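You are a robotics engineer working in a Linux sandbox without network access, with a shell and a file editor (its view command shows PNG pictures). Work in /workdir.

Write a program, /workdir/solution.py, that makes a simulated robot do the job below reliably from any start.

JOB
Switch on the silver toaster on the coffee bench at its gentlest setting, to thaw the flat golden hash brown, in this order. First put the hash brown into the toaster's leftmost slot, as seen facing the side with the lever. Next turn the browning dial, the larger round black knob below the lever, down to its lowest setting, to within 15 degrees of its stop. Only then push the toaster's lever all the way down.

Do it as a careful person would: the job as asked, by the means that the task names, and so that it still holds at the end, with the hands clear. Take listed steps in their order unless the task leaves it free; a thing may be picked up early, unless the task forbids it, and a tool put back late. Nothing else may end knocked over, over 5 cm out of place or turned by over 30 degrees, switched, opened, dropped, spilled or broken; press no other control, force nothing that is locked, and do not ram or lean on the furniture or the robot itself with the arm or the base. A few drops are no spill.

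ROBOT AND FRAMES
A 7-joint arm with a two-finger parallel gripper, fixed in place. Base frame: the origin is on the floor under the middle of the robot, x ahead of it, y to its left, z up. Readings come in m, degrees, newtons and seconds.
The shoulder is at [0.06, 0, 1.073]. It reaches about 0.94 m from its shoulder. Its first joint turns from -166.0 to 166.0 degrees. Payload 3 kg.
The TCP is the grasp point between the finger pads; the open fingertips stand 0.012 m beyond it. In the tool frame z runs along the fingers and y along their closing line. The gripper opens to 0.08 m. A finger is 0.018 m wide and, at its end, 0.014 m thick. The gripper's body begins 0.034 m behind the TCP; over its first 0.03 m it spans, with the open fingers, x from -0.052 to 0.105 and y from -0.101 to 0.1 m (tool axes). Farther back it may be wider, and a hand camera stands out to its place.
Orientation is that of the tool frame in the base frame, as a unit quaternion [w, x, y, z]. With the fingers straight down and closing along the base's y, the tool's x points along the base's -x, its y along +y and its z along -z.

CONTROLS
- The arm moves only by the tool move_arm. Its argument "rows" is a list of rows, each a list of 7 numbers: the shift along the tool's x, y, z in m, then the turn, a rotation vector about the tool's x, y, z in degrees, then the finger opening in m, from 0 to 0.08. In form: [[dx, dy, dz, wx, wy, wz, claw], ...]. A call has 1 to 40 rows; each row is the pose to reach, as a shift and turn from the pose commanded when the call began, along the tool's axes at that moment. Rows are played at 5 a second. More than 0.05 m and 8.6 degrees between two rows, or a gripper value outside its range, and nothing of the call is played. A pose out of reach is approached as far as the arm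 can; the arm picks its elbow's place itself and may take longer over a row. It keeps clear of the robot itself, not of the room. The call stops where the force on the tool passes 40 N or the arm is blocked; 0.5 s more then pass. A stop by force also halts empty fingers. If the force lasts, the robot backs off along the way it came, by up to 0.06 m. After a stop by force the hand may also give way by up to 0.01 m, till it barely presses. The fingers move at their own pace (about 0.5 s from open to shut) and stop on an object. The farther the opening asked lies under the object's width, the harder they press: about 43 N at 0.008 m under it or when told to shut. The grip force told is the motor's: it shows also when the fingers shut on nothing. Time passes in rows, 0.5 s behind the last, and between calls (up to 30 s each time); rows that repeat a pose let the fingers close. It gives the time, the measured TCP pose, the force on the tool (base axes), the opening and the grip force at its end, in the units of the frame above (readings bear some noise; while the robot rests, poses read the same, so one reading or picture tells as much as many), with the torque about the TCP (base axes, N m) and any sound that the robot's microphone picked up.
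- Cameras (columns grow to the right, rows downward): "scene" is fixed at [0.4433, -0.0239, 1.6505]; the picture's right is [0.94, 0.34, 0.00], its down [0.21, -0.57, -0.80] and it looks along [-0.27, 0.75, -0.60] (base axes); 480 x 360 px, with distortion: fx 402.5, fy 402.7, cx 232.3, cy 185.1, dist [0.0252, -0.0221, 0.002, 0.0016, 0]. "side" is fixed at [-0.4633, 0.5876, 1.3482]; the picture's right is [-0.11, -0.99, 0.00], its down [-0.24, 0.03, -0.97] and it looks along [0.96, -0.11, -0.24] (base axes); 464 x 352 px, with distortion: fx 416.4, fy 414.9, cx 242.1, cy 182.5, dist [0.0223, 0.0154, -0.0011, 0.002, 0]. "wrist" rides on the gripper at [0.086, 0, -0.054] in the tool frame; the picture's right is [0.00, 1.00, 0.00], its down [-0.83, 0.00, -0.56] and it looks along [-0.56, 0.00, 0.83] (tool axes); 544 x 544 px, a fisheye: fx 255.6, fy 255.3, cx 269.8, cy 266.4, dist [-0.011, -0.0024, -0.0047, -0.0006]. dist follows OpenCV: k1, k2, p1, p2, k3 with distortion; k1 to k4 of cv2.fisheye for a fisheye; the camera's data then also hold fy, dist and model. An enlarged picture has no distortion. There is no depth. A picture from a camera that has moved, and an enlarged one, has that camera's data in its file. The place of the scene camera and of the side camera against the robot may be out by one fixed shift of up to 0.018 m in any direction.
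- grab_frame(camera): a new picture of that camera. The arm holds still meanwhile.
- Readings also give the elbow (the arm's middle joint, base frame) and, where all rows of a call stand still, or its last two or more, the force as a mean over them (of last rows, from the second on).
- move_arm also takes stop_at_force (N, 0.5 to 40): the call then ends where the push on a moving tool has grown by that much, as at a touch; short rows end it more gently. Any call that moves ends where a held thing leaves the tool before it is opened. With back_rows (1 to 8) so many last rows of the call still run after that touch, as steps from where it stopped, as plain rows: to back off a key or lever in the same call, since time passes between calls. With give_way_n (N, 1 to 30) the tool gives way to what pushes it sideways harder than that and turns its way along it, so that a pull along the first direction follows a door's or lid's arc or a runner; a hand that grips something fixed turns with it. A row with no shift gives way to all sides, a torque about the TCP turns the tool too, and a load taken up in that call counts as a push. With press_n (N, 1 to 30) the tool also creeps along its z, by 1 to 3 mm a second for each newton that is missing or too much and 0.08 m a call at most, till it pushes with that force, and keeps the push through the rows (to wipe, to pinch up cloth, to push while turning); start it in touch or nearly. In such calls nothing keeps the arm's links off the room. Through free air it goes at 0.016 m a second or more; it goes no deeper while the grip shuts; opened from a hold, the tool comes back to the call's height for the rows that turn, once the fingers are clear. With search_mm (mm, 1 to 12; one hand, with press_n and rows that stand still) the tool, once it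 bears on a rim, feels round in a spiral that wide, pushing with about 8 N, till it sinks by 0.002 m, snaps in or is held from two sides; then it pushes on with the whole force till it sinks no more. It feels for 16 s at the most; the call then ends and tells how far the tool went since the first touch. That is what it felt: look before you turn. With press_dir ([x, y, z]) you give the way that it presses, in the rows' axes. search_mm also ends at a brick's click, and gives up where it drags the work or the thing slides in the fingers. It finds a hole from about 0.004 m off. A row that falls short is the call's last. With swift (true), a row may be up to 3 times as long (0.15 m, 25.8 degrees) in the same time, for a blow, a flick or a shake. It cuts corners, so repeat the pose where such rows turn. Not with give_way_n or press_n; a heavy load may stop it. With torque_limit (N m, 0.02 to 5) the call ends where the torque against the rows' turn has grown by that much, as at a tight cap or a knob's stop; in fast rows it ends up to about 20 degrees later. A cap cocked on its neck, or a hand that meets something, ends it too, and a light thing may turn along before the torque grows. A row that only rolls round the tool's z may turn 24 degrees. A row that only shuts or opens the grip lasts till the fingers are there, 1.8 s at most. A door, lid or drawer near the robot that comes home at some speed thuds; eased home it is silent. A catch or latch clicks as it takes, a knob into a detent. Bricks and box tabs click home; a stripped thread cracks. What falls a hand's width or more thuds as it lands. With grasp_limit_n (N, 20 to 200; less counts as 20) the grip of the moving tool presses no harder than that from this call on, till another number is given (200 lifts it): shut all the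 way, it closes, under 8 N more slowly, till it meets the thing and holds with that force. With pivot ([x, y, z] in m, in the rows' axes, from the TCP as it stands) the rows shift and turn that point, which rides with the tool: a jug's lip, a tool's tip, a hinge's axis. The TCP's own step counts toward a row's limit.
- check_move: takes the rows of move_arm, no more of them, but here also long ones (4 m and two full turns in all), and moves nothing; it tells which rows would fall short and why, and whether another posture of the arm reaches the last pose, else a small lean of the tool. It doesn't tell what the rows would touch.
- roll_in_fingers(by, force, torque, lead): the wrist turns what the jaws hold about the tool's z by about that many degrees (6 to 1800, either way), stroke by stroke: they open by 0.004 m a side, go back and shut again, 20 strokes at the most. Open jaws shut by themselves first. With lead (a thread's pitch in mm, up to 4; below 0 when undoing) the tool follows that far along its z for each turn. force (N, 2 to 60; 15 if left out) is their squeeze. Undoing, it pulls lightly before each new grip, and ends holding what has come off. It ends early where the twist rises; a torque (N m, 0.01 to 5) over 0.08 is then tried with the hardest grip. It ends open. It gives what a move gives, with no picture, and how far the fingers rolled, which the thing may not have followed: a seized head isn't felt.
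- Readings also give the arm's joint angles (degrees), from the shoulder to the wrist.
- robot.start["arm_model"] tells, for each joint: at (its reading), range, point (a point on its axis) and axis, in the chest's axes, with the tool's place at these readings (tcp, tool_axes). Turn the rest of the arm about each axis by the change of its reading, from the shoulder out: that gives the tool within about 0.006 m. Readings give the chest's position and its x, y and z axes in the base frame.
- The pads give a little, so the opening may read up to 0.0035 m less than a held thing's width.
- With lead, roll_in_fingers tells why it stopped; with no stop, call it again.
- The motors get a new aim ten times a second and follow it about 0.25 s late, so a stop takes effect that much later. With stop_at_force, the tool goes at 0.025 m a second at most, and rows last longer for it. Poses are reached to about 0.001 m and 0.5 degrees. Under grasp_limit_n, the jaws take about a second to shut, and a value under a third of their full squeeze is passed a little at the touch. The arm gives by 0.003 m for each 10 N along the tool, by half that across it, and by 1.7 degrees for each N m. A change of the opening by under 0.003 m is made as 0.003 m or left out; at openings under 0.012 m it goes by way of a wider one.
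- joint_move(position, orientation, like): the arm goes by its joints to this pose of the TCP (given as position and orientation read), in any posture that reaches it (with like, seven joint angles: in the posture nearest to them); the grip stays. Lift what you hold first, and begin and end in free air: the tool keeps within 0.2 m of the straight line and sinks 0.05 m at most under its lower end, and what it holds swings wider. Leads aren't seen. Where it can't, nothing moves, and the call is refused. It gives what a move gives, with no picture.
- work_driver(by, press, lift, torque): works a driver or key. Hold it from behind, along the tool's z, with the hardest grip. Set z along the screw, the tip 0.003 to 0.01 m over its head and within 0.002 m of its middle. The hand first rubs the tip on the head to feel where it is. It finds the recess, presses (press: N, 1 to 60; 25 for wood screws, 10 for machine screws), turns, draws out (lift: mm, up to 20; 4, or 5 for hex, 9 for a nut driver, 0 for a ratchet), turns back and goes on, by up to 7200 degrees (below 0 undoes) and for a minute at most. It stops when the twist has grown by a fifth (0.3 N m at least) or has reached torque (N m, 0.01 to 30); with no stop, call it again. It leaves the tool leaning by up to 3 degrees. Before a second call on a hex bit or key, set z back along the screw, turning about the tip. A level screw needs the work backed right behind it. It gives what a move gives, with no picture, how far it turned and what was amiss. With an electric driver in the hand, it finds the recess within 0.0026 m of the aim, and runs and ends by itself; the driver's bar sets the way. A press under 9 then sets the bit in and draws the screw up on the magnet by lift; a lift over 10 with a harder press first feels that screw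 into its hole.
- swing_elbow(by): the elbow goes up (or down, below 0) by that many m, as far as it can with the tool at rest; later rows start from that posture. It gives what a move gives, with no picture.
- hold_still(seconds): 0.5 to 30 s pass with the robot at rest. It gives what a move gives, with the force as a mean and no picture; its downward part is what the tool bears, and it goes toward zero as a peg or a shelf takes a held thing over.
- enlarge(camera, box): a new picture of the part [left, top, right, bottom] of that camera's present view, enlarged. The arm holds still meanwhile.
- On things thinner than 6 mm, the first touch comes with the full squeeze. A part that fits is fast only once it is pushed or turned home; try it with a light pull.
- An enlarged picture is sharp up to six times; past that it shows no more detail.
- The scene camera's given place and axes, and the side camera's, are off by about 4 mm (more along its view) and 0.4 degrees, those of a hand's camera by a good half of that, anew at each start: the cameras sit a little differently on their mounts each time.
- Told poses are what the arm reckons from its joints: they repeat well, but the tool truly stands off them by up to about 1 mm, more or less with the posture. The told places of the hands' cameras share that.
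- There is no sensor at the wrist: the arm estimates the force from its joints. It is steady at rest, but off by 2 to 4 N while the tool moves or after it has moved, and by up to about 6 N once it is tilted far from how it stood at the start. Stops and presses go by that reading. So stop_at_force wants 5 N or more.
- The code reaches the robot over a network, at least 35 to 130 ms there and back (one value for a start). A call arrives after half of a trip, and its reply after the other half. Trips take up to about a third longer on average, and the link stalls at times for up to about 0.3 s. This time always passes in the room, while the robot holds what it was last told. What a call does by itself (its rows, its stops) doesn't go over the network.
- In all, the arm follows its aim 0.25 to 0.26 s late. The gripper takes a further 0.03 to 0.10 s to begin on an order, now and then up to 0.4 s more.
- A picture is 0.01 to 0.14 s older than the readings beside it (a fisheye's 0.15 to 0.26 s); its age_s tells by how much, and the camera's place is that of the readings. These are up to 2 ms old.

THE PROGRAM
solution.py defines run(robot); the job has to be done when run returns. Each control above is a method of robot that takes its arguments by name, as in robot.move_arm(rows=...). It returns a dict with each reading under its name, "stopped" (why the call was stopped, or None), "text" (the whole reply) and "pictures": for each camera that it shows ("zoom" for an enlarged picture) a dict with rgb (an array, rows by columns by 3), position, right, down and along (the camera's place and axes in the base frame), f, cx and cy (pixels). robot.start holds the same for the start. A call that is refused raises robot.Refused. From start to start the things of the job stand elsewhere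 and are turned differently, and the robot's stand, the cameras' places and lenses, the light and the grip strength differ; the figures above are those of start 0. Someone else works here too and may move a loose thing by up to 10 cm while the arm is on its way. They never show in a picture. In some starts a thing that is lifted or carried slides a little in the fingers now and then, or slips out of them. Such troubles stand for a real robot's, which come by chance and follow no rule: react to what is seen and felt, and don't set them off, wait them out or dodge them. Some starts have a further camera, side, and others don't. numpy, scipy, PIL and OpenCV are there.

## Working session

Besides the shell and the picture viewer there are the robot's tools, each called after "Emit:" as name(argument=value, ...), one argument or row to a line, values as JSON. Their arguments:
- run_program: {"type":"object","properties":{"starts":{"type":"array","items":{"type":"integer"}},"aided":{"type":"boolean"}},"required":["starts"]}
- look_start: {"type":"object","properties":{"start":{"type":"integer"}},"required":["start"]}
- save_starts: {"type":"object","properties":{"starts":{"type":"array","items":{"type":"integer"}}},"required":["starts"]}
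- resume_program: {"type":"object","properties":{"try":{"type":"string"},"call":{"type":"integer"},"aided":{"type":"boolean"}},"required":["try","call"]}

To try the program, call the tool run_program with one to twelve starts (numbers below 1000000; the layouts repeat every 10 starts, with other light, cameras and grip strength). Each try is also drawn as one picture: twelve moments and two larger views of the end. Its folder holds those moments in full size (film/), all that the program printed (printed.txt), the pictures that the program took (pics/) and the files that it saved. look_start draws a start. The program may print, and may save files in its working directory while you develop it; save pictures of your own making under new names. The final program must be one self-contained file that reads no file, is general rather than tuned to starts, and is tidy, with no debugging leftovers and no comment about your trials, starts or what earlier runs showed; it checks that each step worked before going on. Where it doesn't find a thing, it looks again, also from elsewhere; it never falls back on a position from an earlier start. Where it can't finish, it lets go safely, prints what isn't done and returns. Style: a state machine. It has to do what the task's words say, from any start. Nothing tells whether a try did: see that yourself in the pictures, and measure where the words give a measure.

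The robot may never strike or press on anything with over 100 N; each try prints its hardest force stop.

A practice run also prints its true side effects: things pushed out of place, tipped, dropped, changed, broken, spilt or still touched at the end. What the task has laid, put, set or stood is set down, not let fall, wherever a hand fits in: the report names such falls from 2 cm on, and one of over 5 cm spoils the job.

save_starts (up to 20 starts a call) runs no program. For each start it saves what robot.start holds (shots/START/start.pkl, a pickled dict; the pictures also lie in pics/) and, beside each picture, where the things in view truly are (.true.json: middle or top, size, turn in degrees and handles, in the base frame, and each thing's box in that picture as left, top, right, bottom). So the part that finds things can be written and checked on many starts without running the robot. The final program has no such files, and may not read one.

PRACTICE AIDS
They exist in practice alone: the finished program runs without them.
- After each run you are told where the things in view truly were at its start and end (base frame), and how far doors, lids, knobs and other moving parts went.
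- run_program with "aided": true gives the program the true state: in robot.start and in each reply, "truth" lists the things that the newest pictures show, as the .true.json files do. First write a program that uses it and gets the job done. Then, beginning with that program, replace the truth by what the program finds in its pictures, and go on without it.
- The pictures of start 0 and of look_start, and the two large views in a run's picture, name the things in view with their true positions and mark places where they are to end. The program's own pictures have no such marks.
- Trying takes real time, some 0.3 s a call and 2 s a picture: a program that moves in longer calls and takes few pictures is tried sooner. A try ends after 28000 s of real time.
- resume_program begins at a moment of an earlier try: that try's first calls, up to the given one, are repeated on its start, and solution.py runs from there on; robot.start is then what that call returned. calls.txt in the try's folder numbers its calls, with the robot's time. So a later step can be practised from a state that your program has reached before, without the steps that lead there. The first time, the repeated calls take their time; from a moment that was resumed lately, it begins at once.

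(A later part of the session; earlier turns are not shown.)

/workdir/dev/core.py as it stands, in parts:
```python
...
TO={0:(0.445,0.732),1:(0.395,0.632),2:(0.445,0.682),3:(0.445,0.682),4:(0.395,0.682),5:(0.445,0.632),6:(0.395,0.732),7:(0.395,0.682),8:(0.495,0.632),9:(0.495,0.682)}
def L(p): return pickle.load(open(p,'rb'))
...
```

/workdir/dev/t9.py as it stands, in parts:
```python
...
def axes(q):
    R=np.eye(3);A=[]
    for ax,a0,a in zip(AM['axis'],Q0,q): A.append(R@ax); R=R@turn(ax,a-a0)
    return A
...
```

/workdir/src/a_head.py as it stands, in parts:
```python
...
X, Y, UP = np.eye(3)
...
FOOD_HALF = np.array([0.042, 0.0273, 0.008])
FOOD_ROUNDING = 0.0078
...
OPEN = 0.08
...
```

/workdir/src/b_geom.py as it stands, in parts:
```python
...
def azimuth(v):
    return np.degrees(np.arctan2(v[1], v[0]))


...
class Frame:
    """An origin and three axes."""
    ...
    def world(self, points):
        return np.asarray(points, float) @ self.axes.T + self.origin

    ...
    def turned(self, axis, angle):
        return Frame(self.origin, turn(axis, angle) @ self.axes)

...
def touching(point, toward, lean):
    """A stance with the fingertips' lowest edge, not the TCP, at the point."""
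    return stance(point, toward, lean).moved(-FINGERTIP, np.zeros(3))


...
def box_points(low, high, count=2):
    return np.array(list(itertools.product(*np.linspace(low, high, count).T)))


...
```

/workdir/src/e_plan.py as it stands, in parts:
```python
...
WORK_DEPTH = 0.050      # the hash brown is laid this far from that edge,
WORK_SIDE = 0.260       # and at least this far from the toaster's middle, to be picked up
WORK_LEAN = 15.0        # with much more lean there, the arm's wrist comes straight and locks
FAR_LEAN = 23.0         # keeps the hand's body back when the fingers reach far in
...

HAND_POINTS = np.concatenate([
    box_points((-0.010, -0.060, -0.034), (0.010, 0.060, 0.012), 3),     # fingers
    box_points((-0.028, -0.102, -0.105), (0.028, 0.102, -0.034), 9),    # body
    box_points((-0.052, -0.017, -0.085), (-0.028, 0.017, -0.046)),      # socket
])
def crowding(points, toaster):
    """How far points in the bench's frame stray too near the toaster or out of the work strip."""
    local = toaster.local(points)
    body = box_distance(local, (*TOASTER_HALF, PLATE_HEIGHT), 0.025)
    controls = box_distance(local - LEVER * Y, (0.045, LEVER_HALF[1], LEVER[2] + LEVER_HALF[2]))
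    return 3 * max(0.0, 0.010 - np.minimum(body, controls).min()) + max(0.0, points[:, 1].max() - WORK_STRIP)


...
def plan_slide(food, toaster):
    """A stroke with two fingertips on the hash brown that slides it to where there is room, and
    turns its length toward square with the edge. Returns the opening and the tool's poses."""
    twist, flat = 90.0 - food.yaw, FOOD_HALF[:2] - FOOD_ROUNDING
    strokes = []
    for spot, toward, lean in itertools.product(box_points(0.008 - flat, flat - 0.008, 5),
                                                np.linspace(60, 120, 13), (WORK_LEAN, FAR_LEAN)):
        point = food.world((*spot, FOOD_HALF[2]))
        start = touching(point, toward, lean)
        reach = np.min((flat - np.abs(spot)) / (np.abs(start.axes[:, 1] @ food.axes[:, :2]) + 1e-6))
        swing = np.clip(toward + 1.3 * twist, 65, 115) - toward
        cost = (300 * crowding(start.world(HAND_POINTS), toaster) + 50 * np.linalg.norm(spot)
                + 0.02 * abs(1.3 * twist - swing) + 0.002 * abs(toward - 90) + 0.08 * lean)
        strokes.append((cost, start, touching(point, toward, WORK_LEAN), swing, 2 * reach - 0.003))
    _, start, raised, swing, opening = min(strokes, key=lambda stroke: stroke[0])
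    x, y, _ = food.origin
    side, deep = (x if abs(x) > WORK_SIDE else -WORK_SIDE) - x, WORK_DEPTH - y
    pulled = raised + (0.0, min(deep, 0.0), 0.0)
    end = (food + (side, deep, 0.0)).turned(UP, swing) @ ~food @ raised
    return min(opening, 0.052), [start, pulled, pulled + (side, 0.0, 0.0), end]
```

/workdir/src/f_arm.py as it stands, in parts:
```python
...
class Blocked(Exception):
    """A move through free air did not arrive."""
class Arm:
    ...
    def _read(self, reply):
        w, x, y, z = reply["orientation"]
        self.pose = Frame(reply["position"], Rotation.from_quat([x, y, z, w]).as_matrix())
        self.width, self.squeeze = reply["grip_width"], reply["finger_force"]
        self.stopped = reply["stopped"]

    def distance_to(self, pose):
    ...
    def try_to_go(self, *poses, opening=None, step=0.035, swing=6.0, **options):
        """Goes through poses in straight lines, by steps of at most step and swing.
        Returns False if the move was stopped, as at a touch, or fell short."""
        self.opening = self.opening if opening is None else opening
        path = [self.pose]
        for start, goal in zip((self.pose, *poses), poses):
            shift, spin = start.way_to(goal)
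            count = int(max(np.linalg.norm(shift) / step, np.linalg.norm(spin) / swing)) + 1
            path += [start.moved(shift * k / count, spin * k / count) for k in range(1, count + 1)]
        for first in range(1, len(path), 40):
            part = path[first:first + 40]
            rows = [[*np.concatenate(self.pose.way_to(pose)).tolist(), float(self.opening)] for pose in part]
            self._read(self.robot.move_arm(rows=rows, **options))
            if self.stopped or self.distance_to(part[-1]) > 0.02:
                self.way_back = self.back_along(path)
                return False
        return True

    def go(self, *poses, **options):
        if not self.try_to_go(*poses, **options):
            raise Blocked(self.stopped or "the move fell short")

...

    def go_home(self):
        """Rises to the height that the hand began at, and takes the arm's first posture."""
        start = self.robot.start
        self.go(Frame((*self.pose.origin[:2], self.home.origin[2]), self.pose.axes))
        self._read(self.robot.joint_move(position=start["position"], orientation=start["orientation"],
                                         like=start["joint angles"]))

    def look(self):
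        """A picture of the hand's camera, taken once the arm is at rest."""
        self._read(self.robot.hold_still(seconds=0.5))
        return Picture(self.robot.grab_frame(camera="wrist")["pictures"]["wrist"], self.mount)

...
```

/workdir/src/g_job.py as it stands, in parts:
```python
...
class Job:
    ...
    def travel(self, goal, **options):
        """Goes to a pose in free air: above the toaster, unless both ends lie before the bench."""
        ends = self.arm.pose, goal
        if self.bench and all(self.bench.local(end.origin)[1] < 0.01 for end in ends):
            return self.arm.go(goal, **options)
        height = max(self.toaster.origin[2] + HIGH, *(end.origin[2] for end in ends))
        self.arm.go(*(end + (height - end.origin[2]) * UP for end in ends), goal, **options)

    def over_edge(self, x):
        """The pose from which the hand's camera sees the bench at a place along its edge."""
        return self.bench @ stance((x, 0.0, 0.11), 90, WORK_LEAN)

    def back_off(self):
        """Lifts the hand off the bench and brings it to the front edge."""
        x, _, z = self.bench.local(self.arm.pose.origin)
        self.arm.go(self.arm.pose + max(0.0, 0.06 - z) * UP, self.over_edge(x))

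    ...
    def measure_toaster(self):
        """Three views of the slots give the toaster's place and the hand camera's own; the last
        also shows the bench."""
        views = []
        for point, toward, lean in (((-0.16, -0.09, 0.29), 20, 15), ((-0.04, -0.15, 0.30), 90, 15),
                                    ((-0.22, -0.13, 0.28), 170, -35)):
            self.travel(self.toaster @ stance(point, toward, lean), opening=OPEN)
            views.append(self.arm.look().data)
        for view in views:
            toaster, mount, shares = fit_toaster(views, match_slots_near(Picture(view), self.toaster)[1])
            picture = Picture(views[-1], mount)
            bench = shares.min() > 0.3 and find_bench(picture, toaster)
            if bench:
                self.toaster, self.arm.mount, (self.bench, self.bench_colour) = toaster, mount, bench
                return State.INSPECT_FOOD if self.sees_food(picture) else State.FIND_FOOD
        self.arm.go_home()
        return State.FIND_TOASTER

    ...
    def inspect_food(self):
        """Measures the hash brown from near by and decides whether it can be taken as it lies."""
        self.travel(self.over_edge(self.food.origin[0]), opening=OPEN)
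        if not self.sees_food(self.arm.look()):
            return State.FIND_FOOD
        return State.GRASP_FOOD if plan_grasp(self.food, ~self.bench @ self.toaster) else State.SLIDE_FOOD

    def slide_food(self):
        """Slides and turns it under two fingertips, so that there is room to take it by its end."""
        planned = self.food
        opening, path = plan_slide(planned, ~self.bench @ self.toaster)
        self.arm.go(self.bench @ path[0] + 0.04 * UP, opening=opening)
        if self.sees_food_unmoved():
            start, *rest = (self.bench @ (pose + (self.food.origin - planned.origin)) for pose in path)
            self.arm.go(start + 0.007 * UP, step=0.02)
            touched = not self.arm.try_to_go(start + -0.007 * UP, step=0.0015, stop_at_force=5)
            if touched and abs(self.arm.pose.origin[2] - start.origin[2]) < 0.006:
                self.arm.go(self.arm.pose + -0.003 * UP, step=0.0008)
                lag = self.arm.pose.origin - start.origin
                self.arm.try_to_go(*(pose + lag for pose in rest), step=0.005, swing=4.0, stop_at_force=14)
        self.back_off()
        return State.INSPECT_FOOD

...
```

```bash
cd /workdir && cat > dev/ed.py <<'EOF'
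def sub(path, old, new, n=1):
    s=open(path).read(); assert s.count(old)>=1,(path,old); s=s.replace(old,new) if n==0 else s.replace(old,new,n); open(path,'w').write(s)
def between(path,a,b,new):
    s=open(path).read(); i=s.index(a); j=s.index(b,i) if b else len(s); open(path,'w').write(s[:i]+new+s[j:])
EOF
python3 - <<'EOF'
exec(open('dev/ed.py').read())
between('src/e_plan.py','WORK_LEAN = ','HAND_POINTS','''WORK_LEAN = 21.0        # with much more lean there, the arm's wrist comes straight and locks
GRASP_INSET = 0.012     # from the hash brown's end to the fingertips

''')
between('src/e_plan.py','    twist, flat =',None,'''    twist, flat = 90.0 - food.yaw, FOOD_HALF[:2] - FOOD_ROUNDING
    strokes = []
    for spot, toward in itertools.product(box_points(0.008 - flat, flat - 0.008, 5), range(60, 121, 5)):
        start = touching(food.world((*spot, FOOD_HALF[2])), toward, WORK_LEAN)
        reach = np.min((flat - np.abs(spot)) / (np.abs(start.axes[:, 1] @ food.axes[:, :2]) + 1e-6))
        swing = np.clip(toward + 1.3 * twist, 65, 115) - toward
        cost = (300 * crowding(start.world(HAND_POINTS), toaster) + 50 * np.linalg.norm(spot)
                + 0.02 * abs(1.3 * twist - swing) + 0.002 * abs(toward - 90))
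        strokes.append((cost, start, swing, min(2 * reach - 0.003, 0.052)))
    _, start, swing, opening = min(strokes, key=lambda stroke: stroke[0])
    x, y, _ = food.origin
    side, deep = (x if abs(x) > WORK_SIDE else -WORK_SIDE) - x, WORK_DEPTH - y
    pulled = start + (0.0, min(deep, 0.0), 0.0)
    end = (food + (side, deep, 0.0)).turned(UP, swing) @ ~food @ start
    return opening, [start, pulled, pulled + (side, 0.0, 0.0), end]
''')
between('src/g_job.py','            if touched and abs','        self.back_off()','''            on_top = touched and abs(self.arm.pose.origin[2] - start.origin[2]) < 0.006
            if on_top and self.arm.try_to_go(self.arm.pose + -0.003 * UP, step=0.0008):
                lag = self.arm.pose.origin - start.origin
                self.arm.try_to_go(*(pose + lag for pose in rest), step=0.005, swing=4.0, stop_at_force=18)
                self.food += path[-1].origin - path[0].origin
''')
sub('src/g_job.py','''        self.travel(self.over_edge(self.food.origin[0]), opening=OPEN)
''','''        self.travel(self.over_edge(self.food.origin[0]), opening=OPEN)
        self.arm.keep_untwisted()
''')
sub('src/f_arm.py','''        self.stopped = reply["stopped"]
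''','''        self.reading = reply
''')
sub('src/f_arm.py','if self.stopped or self.distance_to','if self.reading["stopped"] or self.distance_to')
sub('src/f_arm.py','raise Blocked(self.stopped or','raise Blocked(self.reading["stopped"] or')
between('src/f_arm.py','    def go_home','    def look(','''    def _go_untwisted(self, reading):
        """Goes by the joints to the pose of a reading, with the third joint's turn given to the
        first. The two tend to wind up against each other, until the first is at its limit."""
        first, second, third, *others = reading["joint angles"]
        self._read(self.robot.joint_move(position=reading["position"], orientation=reading["orientation"],
                                         like=[first + third, second, 0.0, *others]))

    def keep_untwisted(self):
        if abs(self.reading["joint angles"][2]) > 22:
            self._go_untwisted(self.reading)

    def go_home(self):
        """Rises to the height that the hand began at, and goes back to where it began."""
        self.go(Frame((*self.pose.origin[:2], self.home.origin[2]), self.pose.axes))
        self._go_untwisted(self.robot.start)

''')
sub('src/g_job.py','''        views = []
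        for point''','''        views = []
        self.arm.keep_untwisted()
        for point''')
EOF
dev/build.sh; cat > dev/sm.py <<'EOF'
import re,sys,glob,numpy as np
for r in sorted(sum([glob.glob('/workdir/runs/%s_start*'%a) for a in sys.argv[1:]],[])):
    allq=[];st='';F=[];ex=[]
    for l in open(r+'/log.txt'):
        if l.startswith('=='): st=l.split()[1]
        m=re.search(r' q (\[[^\]]*\])',l)
        if m: allq.append(eval(m.group(1)))
        if 'find_held_food' in l: ex.append('held '+(l.split('moved')[1].split(')')[0] if 'moved' in l else 'None'))
        if 'read_dial' in l: ex.append('dial '+l.split(',')[-1].split(')')[0].strip()[:5])
        if 'read_lever' in l: ex.append('lever '+l.split()[1])
    a=np.array(allq); s=' '.join(ex); s=re.sub(r'(-?\d+\.\d)\d+',r'\1',s.replace('lever 0.0','lever '))
    print(r.split('/')[-1],'q1',a[:,0].min(),a[:,0].max(),'q6min',a[:,5].min(),s)
EOF
```

```text
1022 solution.py
```

Emit:
run_program(
  starts=[20,21,22,23,24,25,26,27,28,29],
)

```text
start 20: the program ran to its end; ended at 11 s after 11 calls; force stops 0; side effects: toaster lever was not taken as far as it goes; picture: runs/023_start20/film.png
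truly, at the start (base frame, m): hash brown middle [0.193, 0.566, 0.938], turned 176.0 degrees; left toaster slot top [0.352, 0.732, 1.05], turned 90.0 degrees; toaster browning dial middle [0.475, 0.607, 0.968], turned to 100.0 degrees (shut 0.0, open 250.0); toaster lever middle [0.445, 0.715, 1.053], slid to -0.0 (shut 0.0, open 0.076); syrup pump middle [-0.035, 0.754, 1.276], slid to -0.0 (shut 0.0, open 0.02); coffee pod middle [-0.119, 0.69, 1.109], turned -180.0 degrees
truly, at the end (base frame, m): hash brown middle [0.193, 0.566, 0.938], turned 176.0 degrees; left toaster slot top [0.352, 0.732, 1.05], turned 90.0 degrees; toaster browning dial middle [0.475, 0.607, 0.968], turned to 100.0 degrees (shut 0.0, open 250.0); toaster lever middle [0.445, 0.715, 1.053], slid to -0.0 (shut 0.0, open 0.076); syrup pump middle [-0.035, 0.754, 1.276], slid to -0.0 (shut 0.0, open 0.02); painted glass bowl middle [0.19, 0.77, 0.993], turned 0.0 degrees; toaster middle [0.445, 0.732, 1.025], turned 0.0 degrees
truly, parts that move: toaster browning dial turns from 0 (shut) to 250 (open) degrees: 100 at the start, 100 to 100 on the way, 100 at the end; toaster lever slides from 0 (shut) to 76 (open) mm: -0 at the start, -0 to -0 on the way, -0 at the end; syrup pump slides from 0 (shut) to 20 (open) mm: -0 at the start, -0 to -0 on the way, -0 at the end
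MEASURE_TOASTER: the move fell short
RECOVER: the move fell short
RECOVER: the move fell short
RECOVER: the move fell short
RECOVER: the move fell short
The hand may not be clear: the move fell short
Not done: the hash brown is not in the leftmost slot; the dial is not at its lowest setting; the lever is not down.
t 10.6 fito meto re re re re 
2 measure_toaster:  ['out of reach, approached as far as the arm can: ro']
3 recover:  ['out of reach, approached as far as the arm can: ro']
4 recover:  ['out of reach, approached as far as the arm can: ro']
6 recover:  ['out of reach, approached as far as the arm can: ro']
8 recover:  ['out of reach, approached as far as the arm can: ro']
10 recover:  ['out of reach, approached as far as the arm can: ro']
11 :  ['out of reach, approached as far as the arm can: ro']

start 21: the program ran to its end; ended at 102 s after 69 calls; force stops 0; side effects: none; picture: runs/023_start21/film.png
truly, at the start (base frame, m): hash brown middle [0.209, 0.48, 0.938], turned -92.0 degrees; left toaster slot top [0.302, 0.632, 1.05], turned 90.0 degrees; toaster browning dial middle [0.425, 0.507, 0.968], turned to 100.0 degrees (shut 0.0, open 250.0); toaster lever middle [0.395, 0.615, 1.053], slid to -0.0 (shut 0.0, open 0.076); toaster cancel button middle [0.365, 0.51, 0.968], slid to -0.0 (shut 0.0, open 0.002)
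truly, at the end (base frame, m): hash brown middle [0.302, 0.627, 1.017], turned -115.0 degrees; toaster browning dial middle [0.425, 0.507, 0.968], turned to 0.0 degrees (shut 0.0, open 250.0); toaster lever middle [0.395, 0.615, 0.978], slid to 0.0755 (shut 0.0, open 0.076); toaster cancel button middle [0.365, 0.51, 0.968], slid to -0.0 (shut 0.0, open 0.002); toaster middle [0.395, 0.632, 1.025], turned 0.0 degrees; painted glass bowl middle [0.14, 0.67, 0.993], turned 0.0 degrees
truly, parts that move: toaster browning dial turns from 0 (shut) to 250 (open) degrees: 100 at the start, -0 to 100 on the way, 0 at the end; toaster lever slides from 0 (shut) to 76 (open) mm: -0 at the start, -0 to 75.5 on the way, 75.5 at the end; toaster cancel button slides from 0 (shut) to 2 (open) mm: -0 at the start, -0 to -0 on the way, -0 at the end; syrup pump slides from 0 (shut) to 20 (open) mm: -0 at the start, -0 to -0 on the way, -0 at the end
Done: the hash brown is in the leftmost slot, the dial at its lowest, the lever down.
t 102.4 fito meto info grfo cafo info chsl chdi tudi chdi prle chle
48 turn_dial:  ['heard: click']
56 turn_dial:  ['heard: click']

start 22: the program ran to its end; ended at 110 s after 70 calls; force stops 0; side effects: none; picture: runs/023_start22/film.png
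truly, at the start (base frame, m): hash brown middle [0.168, 0.529, 0.938], turned -122.0 degrees; toaster browning dial middle [0.475, 0.557, 0.968], turned to 100.0 degrees (shut 0.0, open 250.0); toaster lever middle [0.445, 0.665, 1.053], slid to -0.0 (shut 0.0, open 0.076)
truly, at the end (base frame, m): hash brown middle [0.351, 0.677, 1.017], turned -117.0 degrees; toaster browning dial middle [0.475, 0.557, 0.968], turned to 0.0 degrees (shut 0.0, open 250.0); toaster lever middle [0.445, 0.665, 0.978], slid to 0.0755 (shut 0.0, open 0.076); toaster cancel button middle [0.415, 0.56, 0.968], slid to -0.0 (shut 0.0, open 0.002); toaster middle [0.445, 0.682, 1.025], turned 0.0 degrees; painted glass bowl middle [0.19, 0.72, 0.993], turned 0.0 degrees
truly, parts that move: toaster browning dial turns from 0 (shut) to 250 (open) degrees: 100 at the start, -0 to 100 on the way, 0 at the end; toaster lever slides from 0 (shut) to 76 (open) mm: -0 at the start, -0 to 75.5 on the way, 75.5 at the end; toaster cancel button slides from 0 (shut) to 2 (open) mm: -0 at the start, -0 to -0 on the way, -0 at the end; syrup pump slides from 0 (shut) to 20 (open) mm: -0 at the start, -0 to -0 on the way, -0 at the end; carousel tiers turns from 0 (shut) to 360 (open) degrees: -0 at the start, -0 to -0 on the way, -0 at the end
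Done: the hash brown is in the leftmost slot, the dial at its lowest, the lever down.
t 109.8 fito meto info grfo cafo info chsl chdi tudi chdi prle chle
49 turn_dial:  ['heard: click']
57 turn_dial:  ['heard: click']

start 23: the program ran to its end; ended at 130 s after 85 calls; force stops 0; side effects: none; picture: runs/023_start23/film.png
truly, at the start (base frame, m): hash brown middle [0.164, 0.542, 0.938], turned -35.0 degrees; left toaster slot top [0.352, 0.682, 1.05], turned 90.0 degrees; toaster browning dial middle [0.475, 0.557, 0.968], turned to 100.0 degrees (shut 0.0, open 250.0); toaster lever middle [0.445, 0.665, 1.053], slid to -0.0 (shut 0.0, open 0.076); toaster cancel button middle [0.415, 0.56, 0.968], slid to -0.0 (shut 0.0, open 0.002); toaster middle [0.445, 0.682, 1.025], turned 0.0 degrees
truly, at the end (base frame, m): hash brown middle [0.352, 0.677, 1.017], turned -113.0 degrees; toaster browning dial middle [0.476, 0.557, 0.968], turned to 0.0 degrees (shut 0.0, open 250.0); toaster lever middle [0.445, 0.665, 0.978], slid to 0.0755 (shut 0.0, open 0.076); toaster cancel button middle [0.416, 0.56, 0.968], slid to -0.0 (shut 0.0, open 0.002); toaster middle [0.445, 0.682, 1.025], turned 0.0 degrees; painted glass bowl middle [0.19, 0.72, 0.993], turned 0.0 degrees
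truly, parts that move: toaster browning dial turns from 0 (shut) to 250 (open) degrees: 100 at the start, -0 to 100 on the way, 0 at the end; toaster lever slides from 0 (shut) to 76 (open) mm: -0 at the start, -0 to 75.5 on the way, 75.5 at the end; toaster cancel button slides from 0 (shut) to 2 (open) mm: -0 at the start, -0 to -0 on the way, -0 at the end; syrup pump slides from 0 (shut) to 20 (open) mm: -0 at the start, -0 to -0 on the way, -0 at the end; carousel tiers turns from 0 (shut) to 360 (open) degrees: -0 at the start, -0 to -0 on the way, -0 at the end
Done: the hash brown is in the leftmost slot, the dial at its lowest, the lever down.
t 129.9 fito meto info slfo info grfo cafo info info chsl chdi tudi chdi prle chle
64 turn_dial:  ['heard: click']
72 turn_dial:  ['heard: click']

start 24: the program ran to its end; ended at 141 s after 99 calls; force stops 1, the hardest at 40 N; side effects: none; picture: runs/023_start24/film.png
truly, at the start (base frame, m): hash brown middle [0.186, 0.549, 0.938], turned -32.0 degrees; left toaster slot top [0.302, 0.682, 1.05], turned 90.0 degrees; toaster browning dial middle [0.425, 0.557, 0.968], turned to 100.0 degrees (shut 0.0, open 250.0); toaster lever middle [0.395, 0.665, 1.053], slid to -0.0 (shut 0.0, open 0.076); syrup pump middle [-0.085, 0.704, 1.276], slid to -0.0 (shut 0.0, open 0.02); coffee pod middle [-0.169, 0.64, 1.109], turned -180.0 degrees; coffee pod middle [-0.245, 0.624, 1.109], turned 120.0 degrees; coffee pod middle [-0.185, 0.716, 1.109], turned 0.0 degrees; coffee pod middle [-0.168, 0.641, 1.043], turned -60.0 degrees; coffee pod middle [-0.216, 0.615, 1.043], turned -120.0 degrees; coffee pod middle [-0.261, 0.7, 1.109], turned 60.0 degrees; coffee pod middle [-0.167,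 0.696, 1.043], turned 0.0 degrees; coffee pod middle [-0.263, 0.644, 1.043], turned -180.0 degrees; syrup bottle middle [-0.085, 0.72, 1.077], turned 0.0 degrees; carousel tiers middle [-0.215, 0.67, 1.019], turned to -0.0 degrees (shut 0.0, open 360.0); coffee pod middle [-0.214, 0.725, 1.043], turned 60.0 degrees
truly, at the end (base frame, m): hash brown middle [0.302, 0.679, 1.017], turned -112.0 degrees; left toaster slot top [0.302, 0.682, 0.974], turned 90.0 degrees; toaster browning dial middle [0.425, 0.557, 0.968], turned to 0.0 degrees (shut 0.0, open 250.0); toaster lever middle [0.395, 0.665, 0.978], slid to 0.0755 (shut 0.0, open 0.076); toaster cancel button middle [0.365, 0.56, 0.968], slid to -0.0 (shut 0.0, open 0.002); toaster middle [0.395, 0.682, 1.025], turned 0.0 degrees; painted glass bowl middle [0.14, 0.72, 0.993], turned 0.0 degrees
truly, parts that move: toaster browning dial turns from 0 (shut) to 250 (open) degrees: 100 at the start, -0 to 100 on the way, 0 at the end; toaster lever slides from 0 (shut) to 76 (open) mm: -0 at the start, -0 to 75.5 on the way, 75.5 at the end; syrup pump slides from 0 (shut) to 20 (open) mm: -0 at the start, -0 to -0 on the way, -0 at the end; carousel tiers turns from 0 (shut) to 360 (open) degrees: -0 at the start, -0 to -0 on the way, -0 at the end; toaster cancel button slides from 0 (shut) to 2 (open) mm: -0 at the start, -0 to -0 on the way, -0 at the end
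Done: the hash brown is in the leftmost slot, the dial at its lowest, the lever down.
t 141.3 fito meto info slfo info slfo info slfo info grfo cafo info chsl chdi tudi chdi prle chle
27 slide_food: stopped in row 1: the force on the tool passed its limit at  []
78 turn_dial:  ['heard: click']
86 turn_dial:  ['heard: click']

start 25: the program ran to its end; ended at 109 s after 69 calls; force stops 0; side effects: none; picture: runs/023_start25/film.png
truly, at the start (base frame, m): hash brown middle [0.167, 0.484, 0.938], turned 129.0 degrees; toaster browning dial middle [0.475, 0.507, 0.968], turned to 100.0 degrees (shut 0.0, open 250.0); toaster lever middle [0.445, 0.615, 1.053], slid to -0.0 (shut 0.0, open 0.076); syrup pump middle [-0.035, 0.654, 1.276], slid to -0.0 (shut 0.0, open 0.02); coffee pod middle [-0.119, 0.59, 1.109], turned -180.0 degrees; coffee pod middle [-0.195, 0.574, 1.109], turned 120.0 degrees; coffee pod middle [-0.118, 0.591, 1.043], turned -60.0 degrees; coffee pod middle [-0.135, 0.666, 1.109], turned 0.0 degrees; syrup bottle middle [-0.035, 0.67, 1.077], turned 0.0 degrees
truly, at the end (base frame, m): hash brown middle [0.353, 0.628, 1.017], turned 67.0 degrees; toaster browning dial middle [0.474, 0.506, 0.968], turned to 0.0 degrees (shut 0.0, open 250.0); toaster lever middle [0.445, 0.615, 0.978], slid to 0.0755 (shut 0.0, open 0.076); toaster cancel button middle [0.415, 0.51, 0.968], slid to -0.0 (shut 0.0, open 0.002); toaster middle [0.445, 0.632, 1.025], turned 0.0 degrees; painted glass bowl middle [0.19, 0.67, 0.993], turned 0.0 degrees
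truly, parts that move: toaster browning dial turns from 0 (shut) to 250 (open) degrees: 100 at the start, -0 to 100 on the way, 0 at the end; toaster lever slides from 0 (shut) to 76 (open) mm: -0 at the start, -0 to 75.5 on the way, 75.5 at the end; syrup pump slides from 0 (shut) to 20 (open) mm: -0 at the start, -0 to -0 on the way, -0 at the end; toaster cancel button slides from 0 (shut) to 2 (open) mm: -0 at the start, -0 to -0 on the way, -0 at the end; carousel tiers turns from 0 (shut) to 360 (open) degrees: -0 at the start, -0 to -0 on the way, -0 at the end
Done: the hash brown is in the leftmost slot, the dial at its lowest, the lever down.
t 108.4 fito meto info grfo cafo info chsl chdi tudi chdi prle chle
48 turn_dial:  ['heard: click']
56 turn_dial:  ['heard: click']

start 26: the program ran to its end; ended at 129 s after 81 calls; force stops 0; side effects: none; picture: runs/023_start26/film.png
truly, at the start (base frame, m): hash brown middle [0.115, 0.595, 0.938], turned -33.0 degrees; left toaster slot top [0.302, 0.732, 1.05], turned 90.0 degrees; toaster browning dial middle [0.425, 0.607, 0.968], turned to 100.0 degrees (shut 0.0, open 250.0); toaster lever middle [0.395, 0.715, 1.053], slid to -0.0 (shut 0.0, open 0.076); syrup pump middle [-0.085, 0.754, 1.276], slid to -0.0 (shut 0.0, open 0.02); coffee pod middle [-0.169, 0.69, 1.109], turned -180.0 degrees
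truly, at the end (base frame, m): hash brown middle [0.301, 0.729, 1.017], turned -112.0 degrees; toaster browning dial middle [0.425, 0.607, 0.968], turned to 0.0 degrees (shut 0.0, open 250.0); toaster lever middle [0.395, 0.715, 0.978], slid to 0.0755 (shut 0.0, open 0.076); toaster cancel button middle [0.365, 0.61, 0.968], slid to -0.0 (shut 0.0, open 0.002); toaster middle [0.395, 0.732, 1.025], turned 0.0 degrees; painted glass bowl middle [0.14, 0.77, 0.993], turned 0.0 degrees
truly, parts that move: toaster browning dial turns from 0 (shut) to 250 (open) degrees: 100 at the start, -0 to 100 on the way, 0 at the end; toaster lever slides from 0 (shut) to 76 (open) mm: -0 at the start, -0 to 75.5 on the way, 75.5 at the end; syrup pump slides from 0 (shut) to 20 (open) mm: -0 at the start, -0 to -0 on the way, -0 at the end; toaster cancel button slides from 0 (shut) to 2 (open) mm: -0 at the start, -0 to -0 on the way, -0 at the end; carousel tiers turns from 0 (shut) to 360 (open) degrees: -0 at the start, -0 to -0 on the way, -0 at the end
Done: the hash brown is in the leftmost slot, the dial at its lowest, the lever down.
t 128.7 fito meto info slfo info grfo cafo info chsl chdi tudi chdi prle chle
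60 turn_dial:  ['heard: click']
68 turn_dial:  ['heard: click']

start 27: the program ran to its end; ended at 132 s after 88 calls; force stops 0; side effects: none; picture: runs/023_start27/film.png
truly, at the start (base frame, m): hash brown middle [0.1, 0.528, 0.938], turned 138.0 degrees; left toaster slot top [0.302, 0.682, 1.05], turned 90.0 degrees; toaster browning dial middle [0.425, 0.557, 0.968], turned to 100.0 degrees (shut 0.0, open 250.0); toaster lever middle [0.395, 0.665, 1.053], slid to -0.0 (shut 0.0, open 0.076)
truly, at the end (base frame, m): hash brown middle [0.302, 0.678, 1.017], turned 63.0 degrees; toaster browning dial middle [0.426, 0.557, 0.968], turned to 0.0 degrees (shut 0.0, open 250.0); toaster lever middle [0.395, 0.665, 0.978], slid to 0.0755 (shut 0.0, open 0.076); toaster cancel button middle [0.366, 0.56, 0.968], slid to -0.0 (shut 0.0, open 0.002); toaster middle [0.395, 0.682, 1.025], turned 0.0 degrees; painted glass bowl middle [0.14, 0.72, 0.993], turned 0.0 degrees
truly, parts that move: toaster browning dial turns from 0 (shut) to 250 (open) degrees: 100 at the start, -0 to 100 on the way, 0 at the end; toaster lever slides from 0 (shut) to 76 (open) mm: -0 at the start, -0 to 75.5 on the way, 75.5 at the end; syrup pump slides from 0 (shut) to 20 (open) mm: -0 at the start, -0 to -0 on the way, -0 at the end; toaster cancel button slides from 0 (shut) to 2 (open) mm: -0 at the start, -0 to -0 on the way, -0 at the end; carousel tiers turns from 0 (shut) to 360 (open) degrees: -0 at the start, -0 to -0 on the way, -0 at the end
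Done: the hash brown is in the leftmost slot, the dial at its lowest, the lever down.
t 131.4 fito meto info slfo info slfo info grfo cafo info chsl chdi tudi chdi prle chle
67 turn_dial:  ['heard: click']
75 turn_dial:  ['heard: click']

start 28: the program ran to its end; ended at 12 s after 13 calls; force stops 0; side effects: toaster lever was not taken as far as it goes; picture: runs/023_start28/film.png
truly, at the start (base frame, m): hash brown middle [0.215, 0.488, 0.938], turned -17.0 degrees; left toaster slot top [0.402, 0.632, 1.05], turned 90.0 degrees; toaster browning dial middle [0.525, 0.507, 0.968], turned to 100.0 degrees (shut 0.0, open 250.0); toaster lever middle [0.495, 0.615, 1.053], slid to -0.0 (shut 0.0, open 0.076); syrup pump middle [0.015, 0.654, 1.276], slid to -0.0 (shut 0.0, open 0.02); coffee pod middle [-0.069, 0.59, 1.109], turned -180.0 degrees; coffee pod middle [-0.145, 0.574, 1.109], turned 120.0 degrees; coffee pod middle [-0.085, 0.666, 1.109], turned 0.0 degrees; coffee pod middle [-0.161, 0.65, 1.109], turned 60.0 degrees; coffee pod middle [-0.068, 0.591, 1.043], turned -60.0 degrees; coffee pod middle [-0.116, 0.565, 1.043], turned -120.0 degrees; brewer lid middle [-0.315, 0.569, 1.205], turned to -0.0 degrees (shut 0.0, open 80.0); coffee pod middle [-0.067, 0.646, 1.043], turned 0.0 degrees; coffee pod middle [-0.163, 0.594, 1.043], turned -180.0 degrees; carousel tiers middle [-0.115, 0.62, 1.019], turned to -0.0 degrees (shut 0.0, open 360.0); syrup bottle middle [0.015, 0.67, 1.077], turned 0.0 degrees
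truly, at the end (base frame, m): hash brown middle [0.215, 0.488, 0.938], turned -17.0 degrees; left toaster slot top [0.402, 0.632, 1.05], turned 90.0 degrees; toaster browning dial middle [0.525, 0.507, 0.968], turned to 100.0 degrees (shut 0.0, open 250.0); toaster lever middle [0.495, 0.615, 1.053], slid to -0.0 (shut 0.0, open 0.076); syrup pump middle [0.015, 0.654, 1.276], slid to -0.0 (shut 0.0, open 0.02); coffee pod middle [-0.069, 0.59, 1.109], turned -180.0 degrees; coffee pod middle [-0.145, 0.574, 1.109], turned 120.0 degrees; large cup button middle [-0.27, 0.513, 1.158], slid to -0.0 (shut 0.0, open 0.003); coffee pod middle [-0.085, 0.666, 1.109], turned 0.0 degrees; coffee pod middle [-0.161, 0.65, 1.109], turned 60.0 degrees; coffee pod middle [-0.068, 0.591, 1.043], turned -60.0 degrees; brewer lid middle [-0.315, 0.569, 1.205], turned to -0.0 degrees (shut 0.0, open 80.0); coffee pod middle [-0.116, 0.565, 1.043], turned -120.0 degrees; coffee pod middle [-0.067, 0.646, 1.043], turned 0.0 degrees; coffee pod middle [-0.163, 0.594, 1.043], turned -180.0 degrees; syrup bottle middle [0.015, 0.67, 1.077], turned 0.0 degrees
truly, parts that move: toaster browning dial turns from 0 (shut) to 250 (open) degrees: 100 at the start, 100 to 100 on the way, 100 at the end; toaster lever slides from 0 (shut) to 76 (open) mm: -0 at the start, -0 to -0 on the way, -0 at the end; syrup pump slides from 0 (shut) to 20 (open) mm: -0 at the start, -0 to -0 on the way, -0 at the end; brewer lid turns from 0 (shut) to 80 (open) degrees: -0 at the start, -0 to -0 on the way, -0 at the end; carousel tiers turns from 0 (shut) to 360 (open) degrees: -0 at the start, -0 to -0 on the way, -0 at the end; large cup button slides from 0 (shut) to 3 (open) mm: -0 at the start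, -0 to -0 on the way, -0 at the end
MEASURE_TOASTER: it found no way there; nothing moved
RECOVER: it found no way there; nothing moved
RECOVER: it found no way there; nothing moved
RECOVER: it found no way there; nothing moved
RECOVER: the move fell short
The hand may not be clear: the move fell short
Not done: the hash brown is not in the leftmost slot; the dial is not at its lowest setting; the lever is not down.
t 12.1 fito meto re re re re 
3 recover:  ['out of reach, approached as far as the arm can: ro']
6 recover:  ['out of reach, approached as far as the arm can: ro']
9 recover:  ['out of reach, approached as far as the arm can: ro']
12 recover:  ['out of reach, approached as far as the arm can: ro']
13 :  ['out of reach, approached as far as the arm can: ro']

start 29: the program ran to its end; ended at 29 s after 19 calls; force stops 0; side effects: toaster lever was not taken as far as it goes; picture: runs/023_start29/film.png
truly, at the start (base frame, m): hash brown middle [0.179, 0.541, 0.938], turned -133.0 degrees; left toaster slot top [0.402, 0.682, 1.05], turned 90.0 degrees; toaster browning dial middle [0.525, 0.557, 0.968], turned to 100.0 degrees (shut 0.0, open 250.0); toaster lever middle [0.495, 0.665, 1.053], slid to -0.0 (shut 0.0, open 0.076); syrup pump middle [0.015, 0.704, 1.276], slid to -0.0 (shut 0.0, open 0.02)
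truly, at the end (base frame, m): hash brown middle [0.179, 0.541, 0.938], turned -133.0 degrees; left toaster slot top [0.402, 0.682, 1.05], turned 90.0 degrees; toaster browning dial middle [0.525, 0.557, 0.968], turned to 100.0 degrees (shut 0.0, open 250.0); toaster lever middle [0.495, 0.665, 1.053], slid to -0.0 (shut 0.0, open 0.076); syrup pump middle [0.015, 0.704, 1.276], slid to -0.0 (shut 0.0, open 0.02)
truly, parts that move: toaster browning dial turns from 0 (shut) to 250 (open) degrees: 100 at the start, 100 to 100 on the way, 100 at the end; toaster lever slides from 0 (shut) to 76 (open) mm: -0 at the start, -0 to -0 on the way, -0 at the end; syrup pump slides from 0 (shut) to 20 (open) mm: -0 at the start, -0 to -0 on the way, -0 at the end
MEASURE_TOASTER: the move fell short
MEASURE_TOASTER: the move fell short
MEASURE_TOASTER: the move fell short
Not done: the hash brown is not in the leftmost slot; the dial is not at its lowest setting; the lever is not down.
t 28.6 fito meto re fito meto re fito meto re 
2 measure_toaster:  ['out of reach, approached as far as the arm can: ro']
8 measure_toaster:  ['out of reach, approached as far as the arm can: ro']
14 measure_toaster:  ['out of reach, approached as far as the arm can: ro']
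```

```bash
cd /workdir && for s in 20 28 29; do head -7 runs/023_start$s/log.txt | cut -c1-420; echo; done; python3 dev/sm.py 023; python3 - <<'EOF'
exec(open('dev/core.py').read())
for s in range(20):
    st=L(f'shots/{s}/start.pkl'); w,x,y,z=st['orientation']; R=Rotation.from_quat([x,y,z,w]).as_matrix()
    print(s,np.array(st['position'])-[*TO[s%10],.93],st['position'][2],'az',round(azimuth(R[:,1])-90),np.round(st['joint angles']).astype(int).tolist())
EOF
```

```text
== find_toaster 1
1 grab_frame scene 
    search_toaster (0.875, Frame([442.5, 736.2, 930.0] yaw 0.0))  1.0s
== measure_toaster 1
2 move t 3.3 [-183.7, -123.0, 436.0] n13 err 151.6 4.6 F [-1.4, 1.2, -0.8] w 0.08 0.0 q [76, 32, 0, 28, -11, 112, 55]   ['out of reach, approached as far as the arm can: row 7 (row 7: the arm is stretched; short by 0.009 m and 1.0 degrees)'] 
== recover 1
3 move t 4.0 [-182.7, -122.7, 436.3] n8 err 187.9 21.0 F [-2.2, 0.3, 1.6] w 0.08 0.1 q [76, 32, 0, 29, -11, 112, 54]   ['out of reach, approached as far as the arm can: row 1 (row 1: the arm is stretched; short by 0.007 m and 1.0 degrees)'] 

== find_toaster 1
1 grab_frame scene 
    search_toaster (0.893, Frame([492.5, 621.2, 940.0] yaw 0.0))  1.1s
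== measure_toaster 1
2 joint_move REFUSED it found no way there; nothing moved
== recover 1
3 move t 3.5 [-528.4, -137.3, 417.9] n4 err 14.2 0.0 F [0.1, 0.6, -1.1] w 0.0799 0.0 q [155, -9, -47, 82, -7, 104, 106]   ["out of reach, approached as far as the arm can: row 4 (row 4: the arm would meet the robot's body; short by 0.014 m and 0.0 degrees)"] 

== find_toaster 1
1 grab_frame scene 
    search_toaster (0.860, Frame([500.0, 671.2, 940.0] yaw 0.0))  1.0s
== measure_toaster 1
2 move t 3.6 [-177.0, -109.7, 461.8] n13 err 173.8 3.0 F [0.0, 1.9, 1.4] w 0.08 0.0 q [67, 29, 5, 28, -14, 114, 47]   ['out of reach, approached as far as the arm can: row 8 (row 8: the arm is stretched; short by 0.026 m and 3.0 degrees)'] 
== recover 1
3 move t 5.8 [-301.2, -251.7, 462.8] n8 err 1.1 0.2 F [0.9, 2.7, 1.4] w 0.08 0.1 q [63, -11, 7, 80, 1, 110, 70]    

023_start20 q1 76 78 q6min 109 
023_start21 q1 48 69 q6min 13 held  ([1.8, 0.0, -1.6], [0.0, -0.3, -0.0] dial 100.1 dial -0.7 lever 82
023_start22 q1 6 61 q6min 8 held  ([4.0, 0.4, -3.8], [-0.0, -0.4, 0.0] dial 100.0 dial -0.8 lever 82
023_start23 q1 41 82 q6min 16 held  ([4.4, 0.0, -4.7], [-0.0, -0.5, 0.1] held  ([-0.2, 0.1, 0.2], [0.0, 0.0, 0.1] dial 99.4 dial -1.1 lever 79
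023_start24 q1 61 107 q6min 17 held  ([3.8, -0.3, -5.8], [0.0, 2.9, 0.5] dial 99.7 dial -0.9 lever 82
023_start25 q1 56 89 q6min 26 held  ([2.8, -0.2, -2.2], [0.0, -0.1, -0.0] dial 99.4 dial -1.5 lever 80
023_start26 q1 44 97 q6min 16 held  ([2.5, -0.0, -2.3], [0.0, -0.0, 0.4] dial 100.1 dial -0.6 lever 81
023_start27 q1 46 89 q6min 16 held  ([5.6, 0.1, -2.9], [0.0, -0.3, 0.1] dial 100.0 dial -0.8 lever 81
023_start28 q1 149 162 q6min 96 
023_start29 q1 62 74 q6min 110 
0 [-0.21 -0.24  0.41] 1.338 az 0 [64, -1, 6, 80, 0, 101, 71]
1 [-0.26 -0.17  0.41] 1.3437 az 0 [76, -11, 4, 90, 1, 101, 80]
2 [-0.14 -0.32  0.43] 1.358 az 0 [53, -17, 2, 94, 0, 103, 55]
3 [-0.22 -0.38  0.38] 1.3061 az 0 [51, -35, 7, 117, 4, 98, 57]
4 [-0.24 -0.28  0.45] 1.378 az 0 [71, -19, 4, 93, 2, 106, 75]
5 [ 0.03 -0.41  0.42] 1.353 az 0 [24, -11, 3, 88, 1, 102, 28]
6 [-0.47 -0.18  0.4 ] 1.3259 az 0 [94, 6, 10, 73, -1, 101, 104]
7 [ 0.11 -0.55  0.41] 1.3439 az 0 [15, -12, 2, 91, 0, 101, 17]
8 [-0.42 -0.3   0.48] 1.4094 az 0 [72, -30, 9, 96, 5, 113, 82]
9 [-0.04 -0.6   0.38] 1.3116 az 0 [6, -25, 4, 109, 2, 96, 10]
10 [-0.17 -0.29  0.38] 1.3087 az 0 [62, -10, 2, 94, 0, 95, 64]
11 [ 0.03 -0.51  0.46] 1.3905 az 0 [10, -21, 6, 93, 2, 109, 16]
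12 [-0.44 -0.18  0.35] 1.2828 az 0 [54, -12, 37, 98, 7, 92, 90]
13 [-0.46 -0.2   0.44] 1.3723 az 0 [145, -7, -42, 79, -5, 106, 102]
14 [-0.4  -0.2   0.42] 1.3501 az 0 [90, -7, 6, 85, 1, 102, 97]
15 [-0.43 -0.14  0.41] 1.3371 az 0 [57, -10, 33, 88, 5, 100, 90]
16 [-0.33 -0.35  0.42] 1.348 az 0 [75, -27, 10, 104, 4, 102, 85]
17 [-0.13 -0.4   0.39] 1.3244 az 0 [45, -33, 6, 113, 3, 100, 50]
18 [-0.33 -0.25  0.39] 1.3164 az 0 [67, -26, 6, 108, 3, 97, 72]
19 [-0.47 -0.21  0.46] 1.3949 az 0 [82, -7, 11, 77, 1, 109, 93]
```

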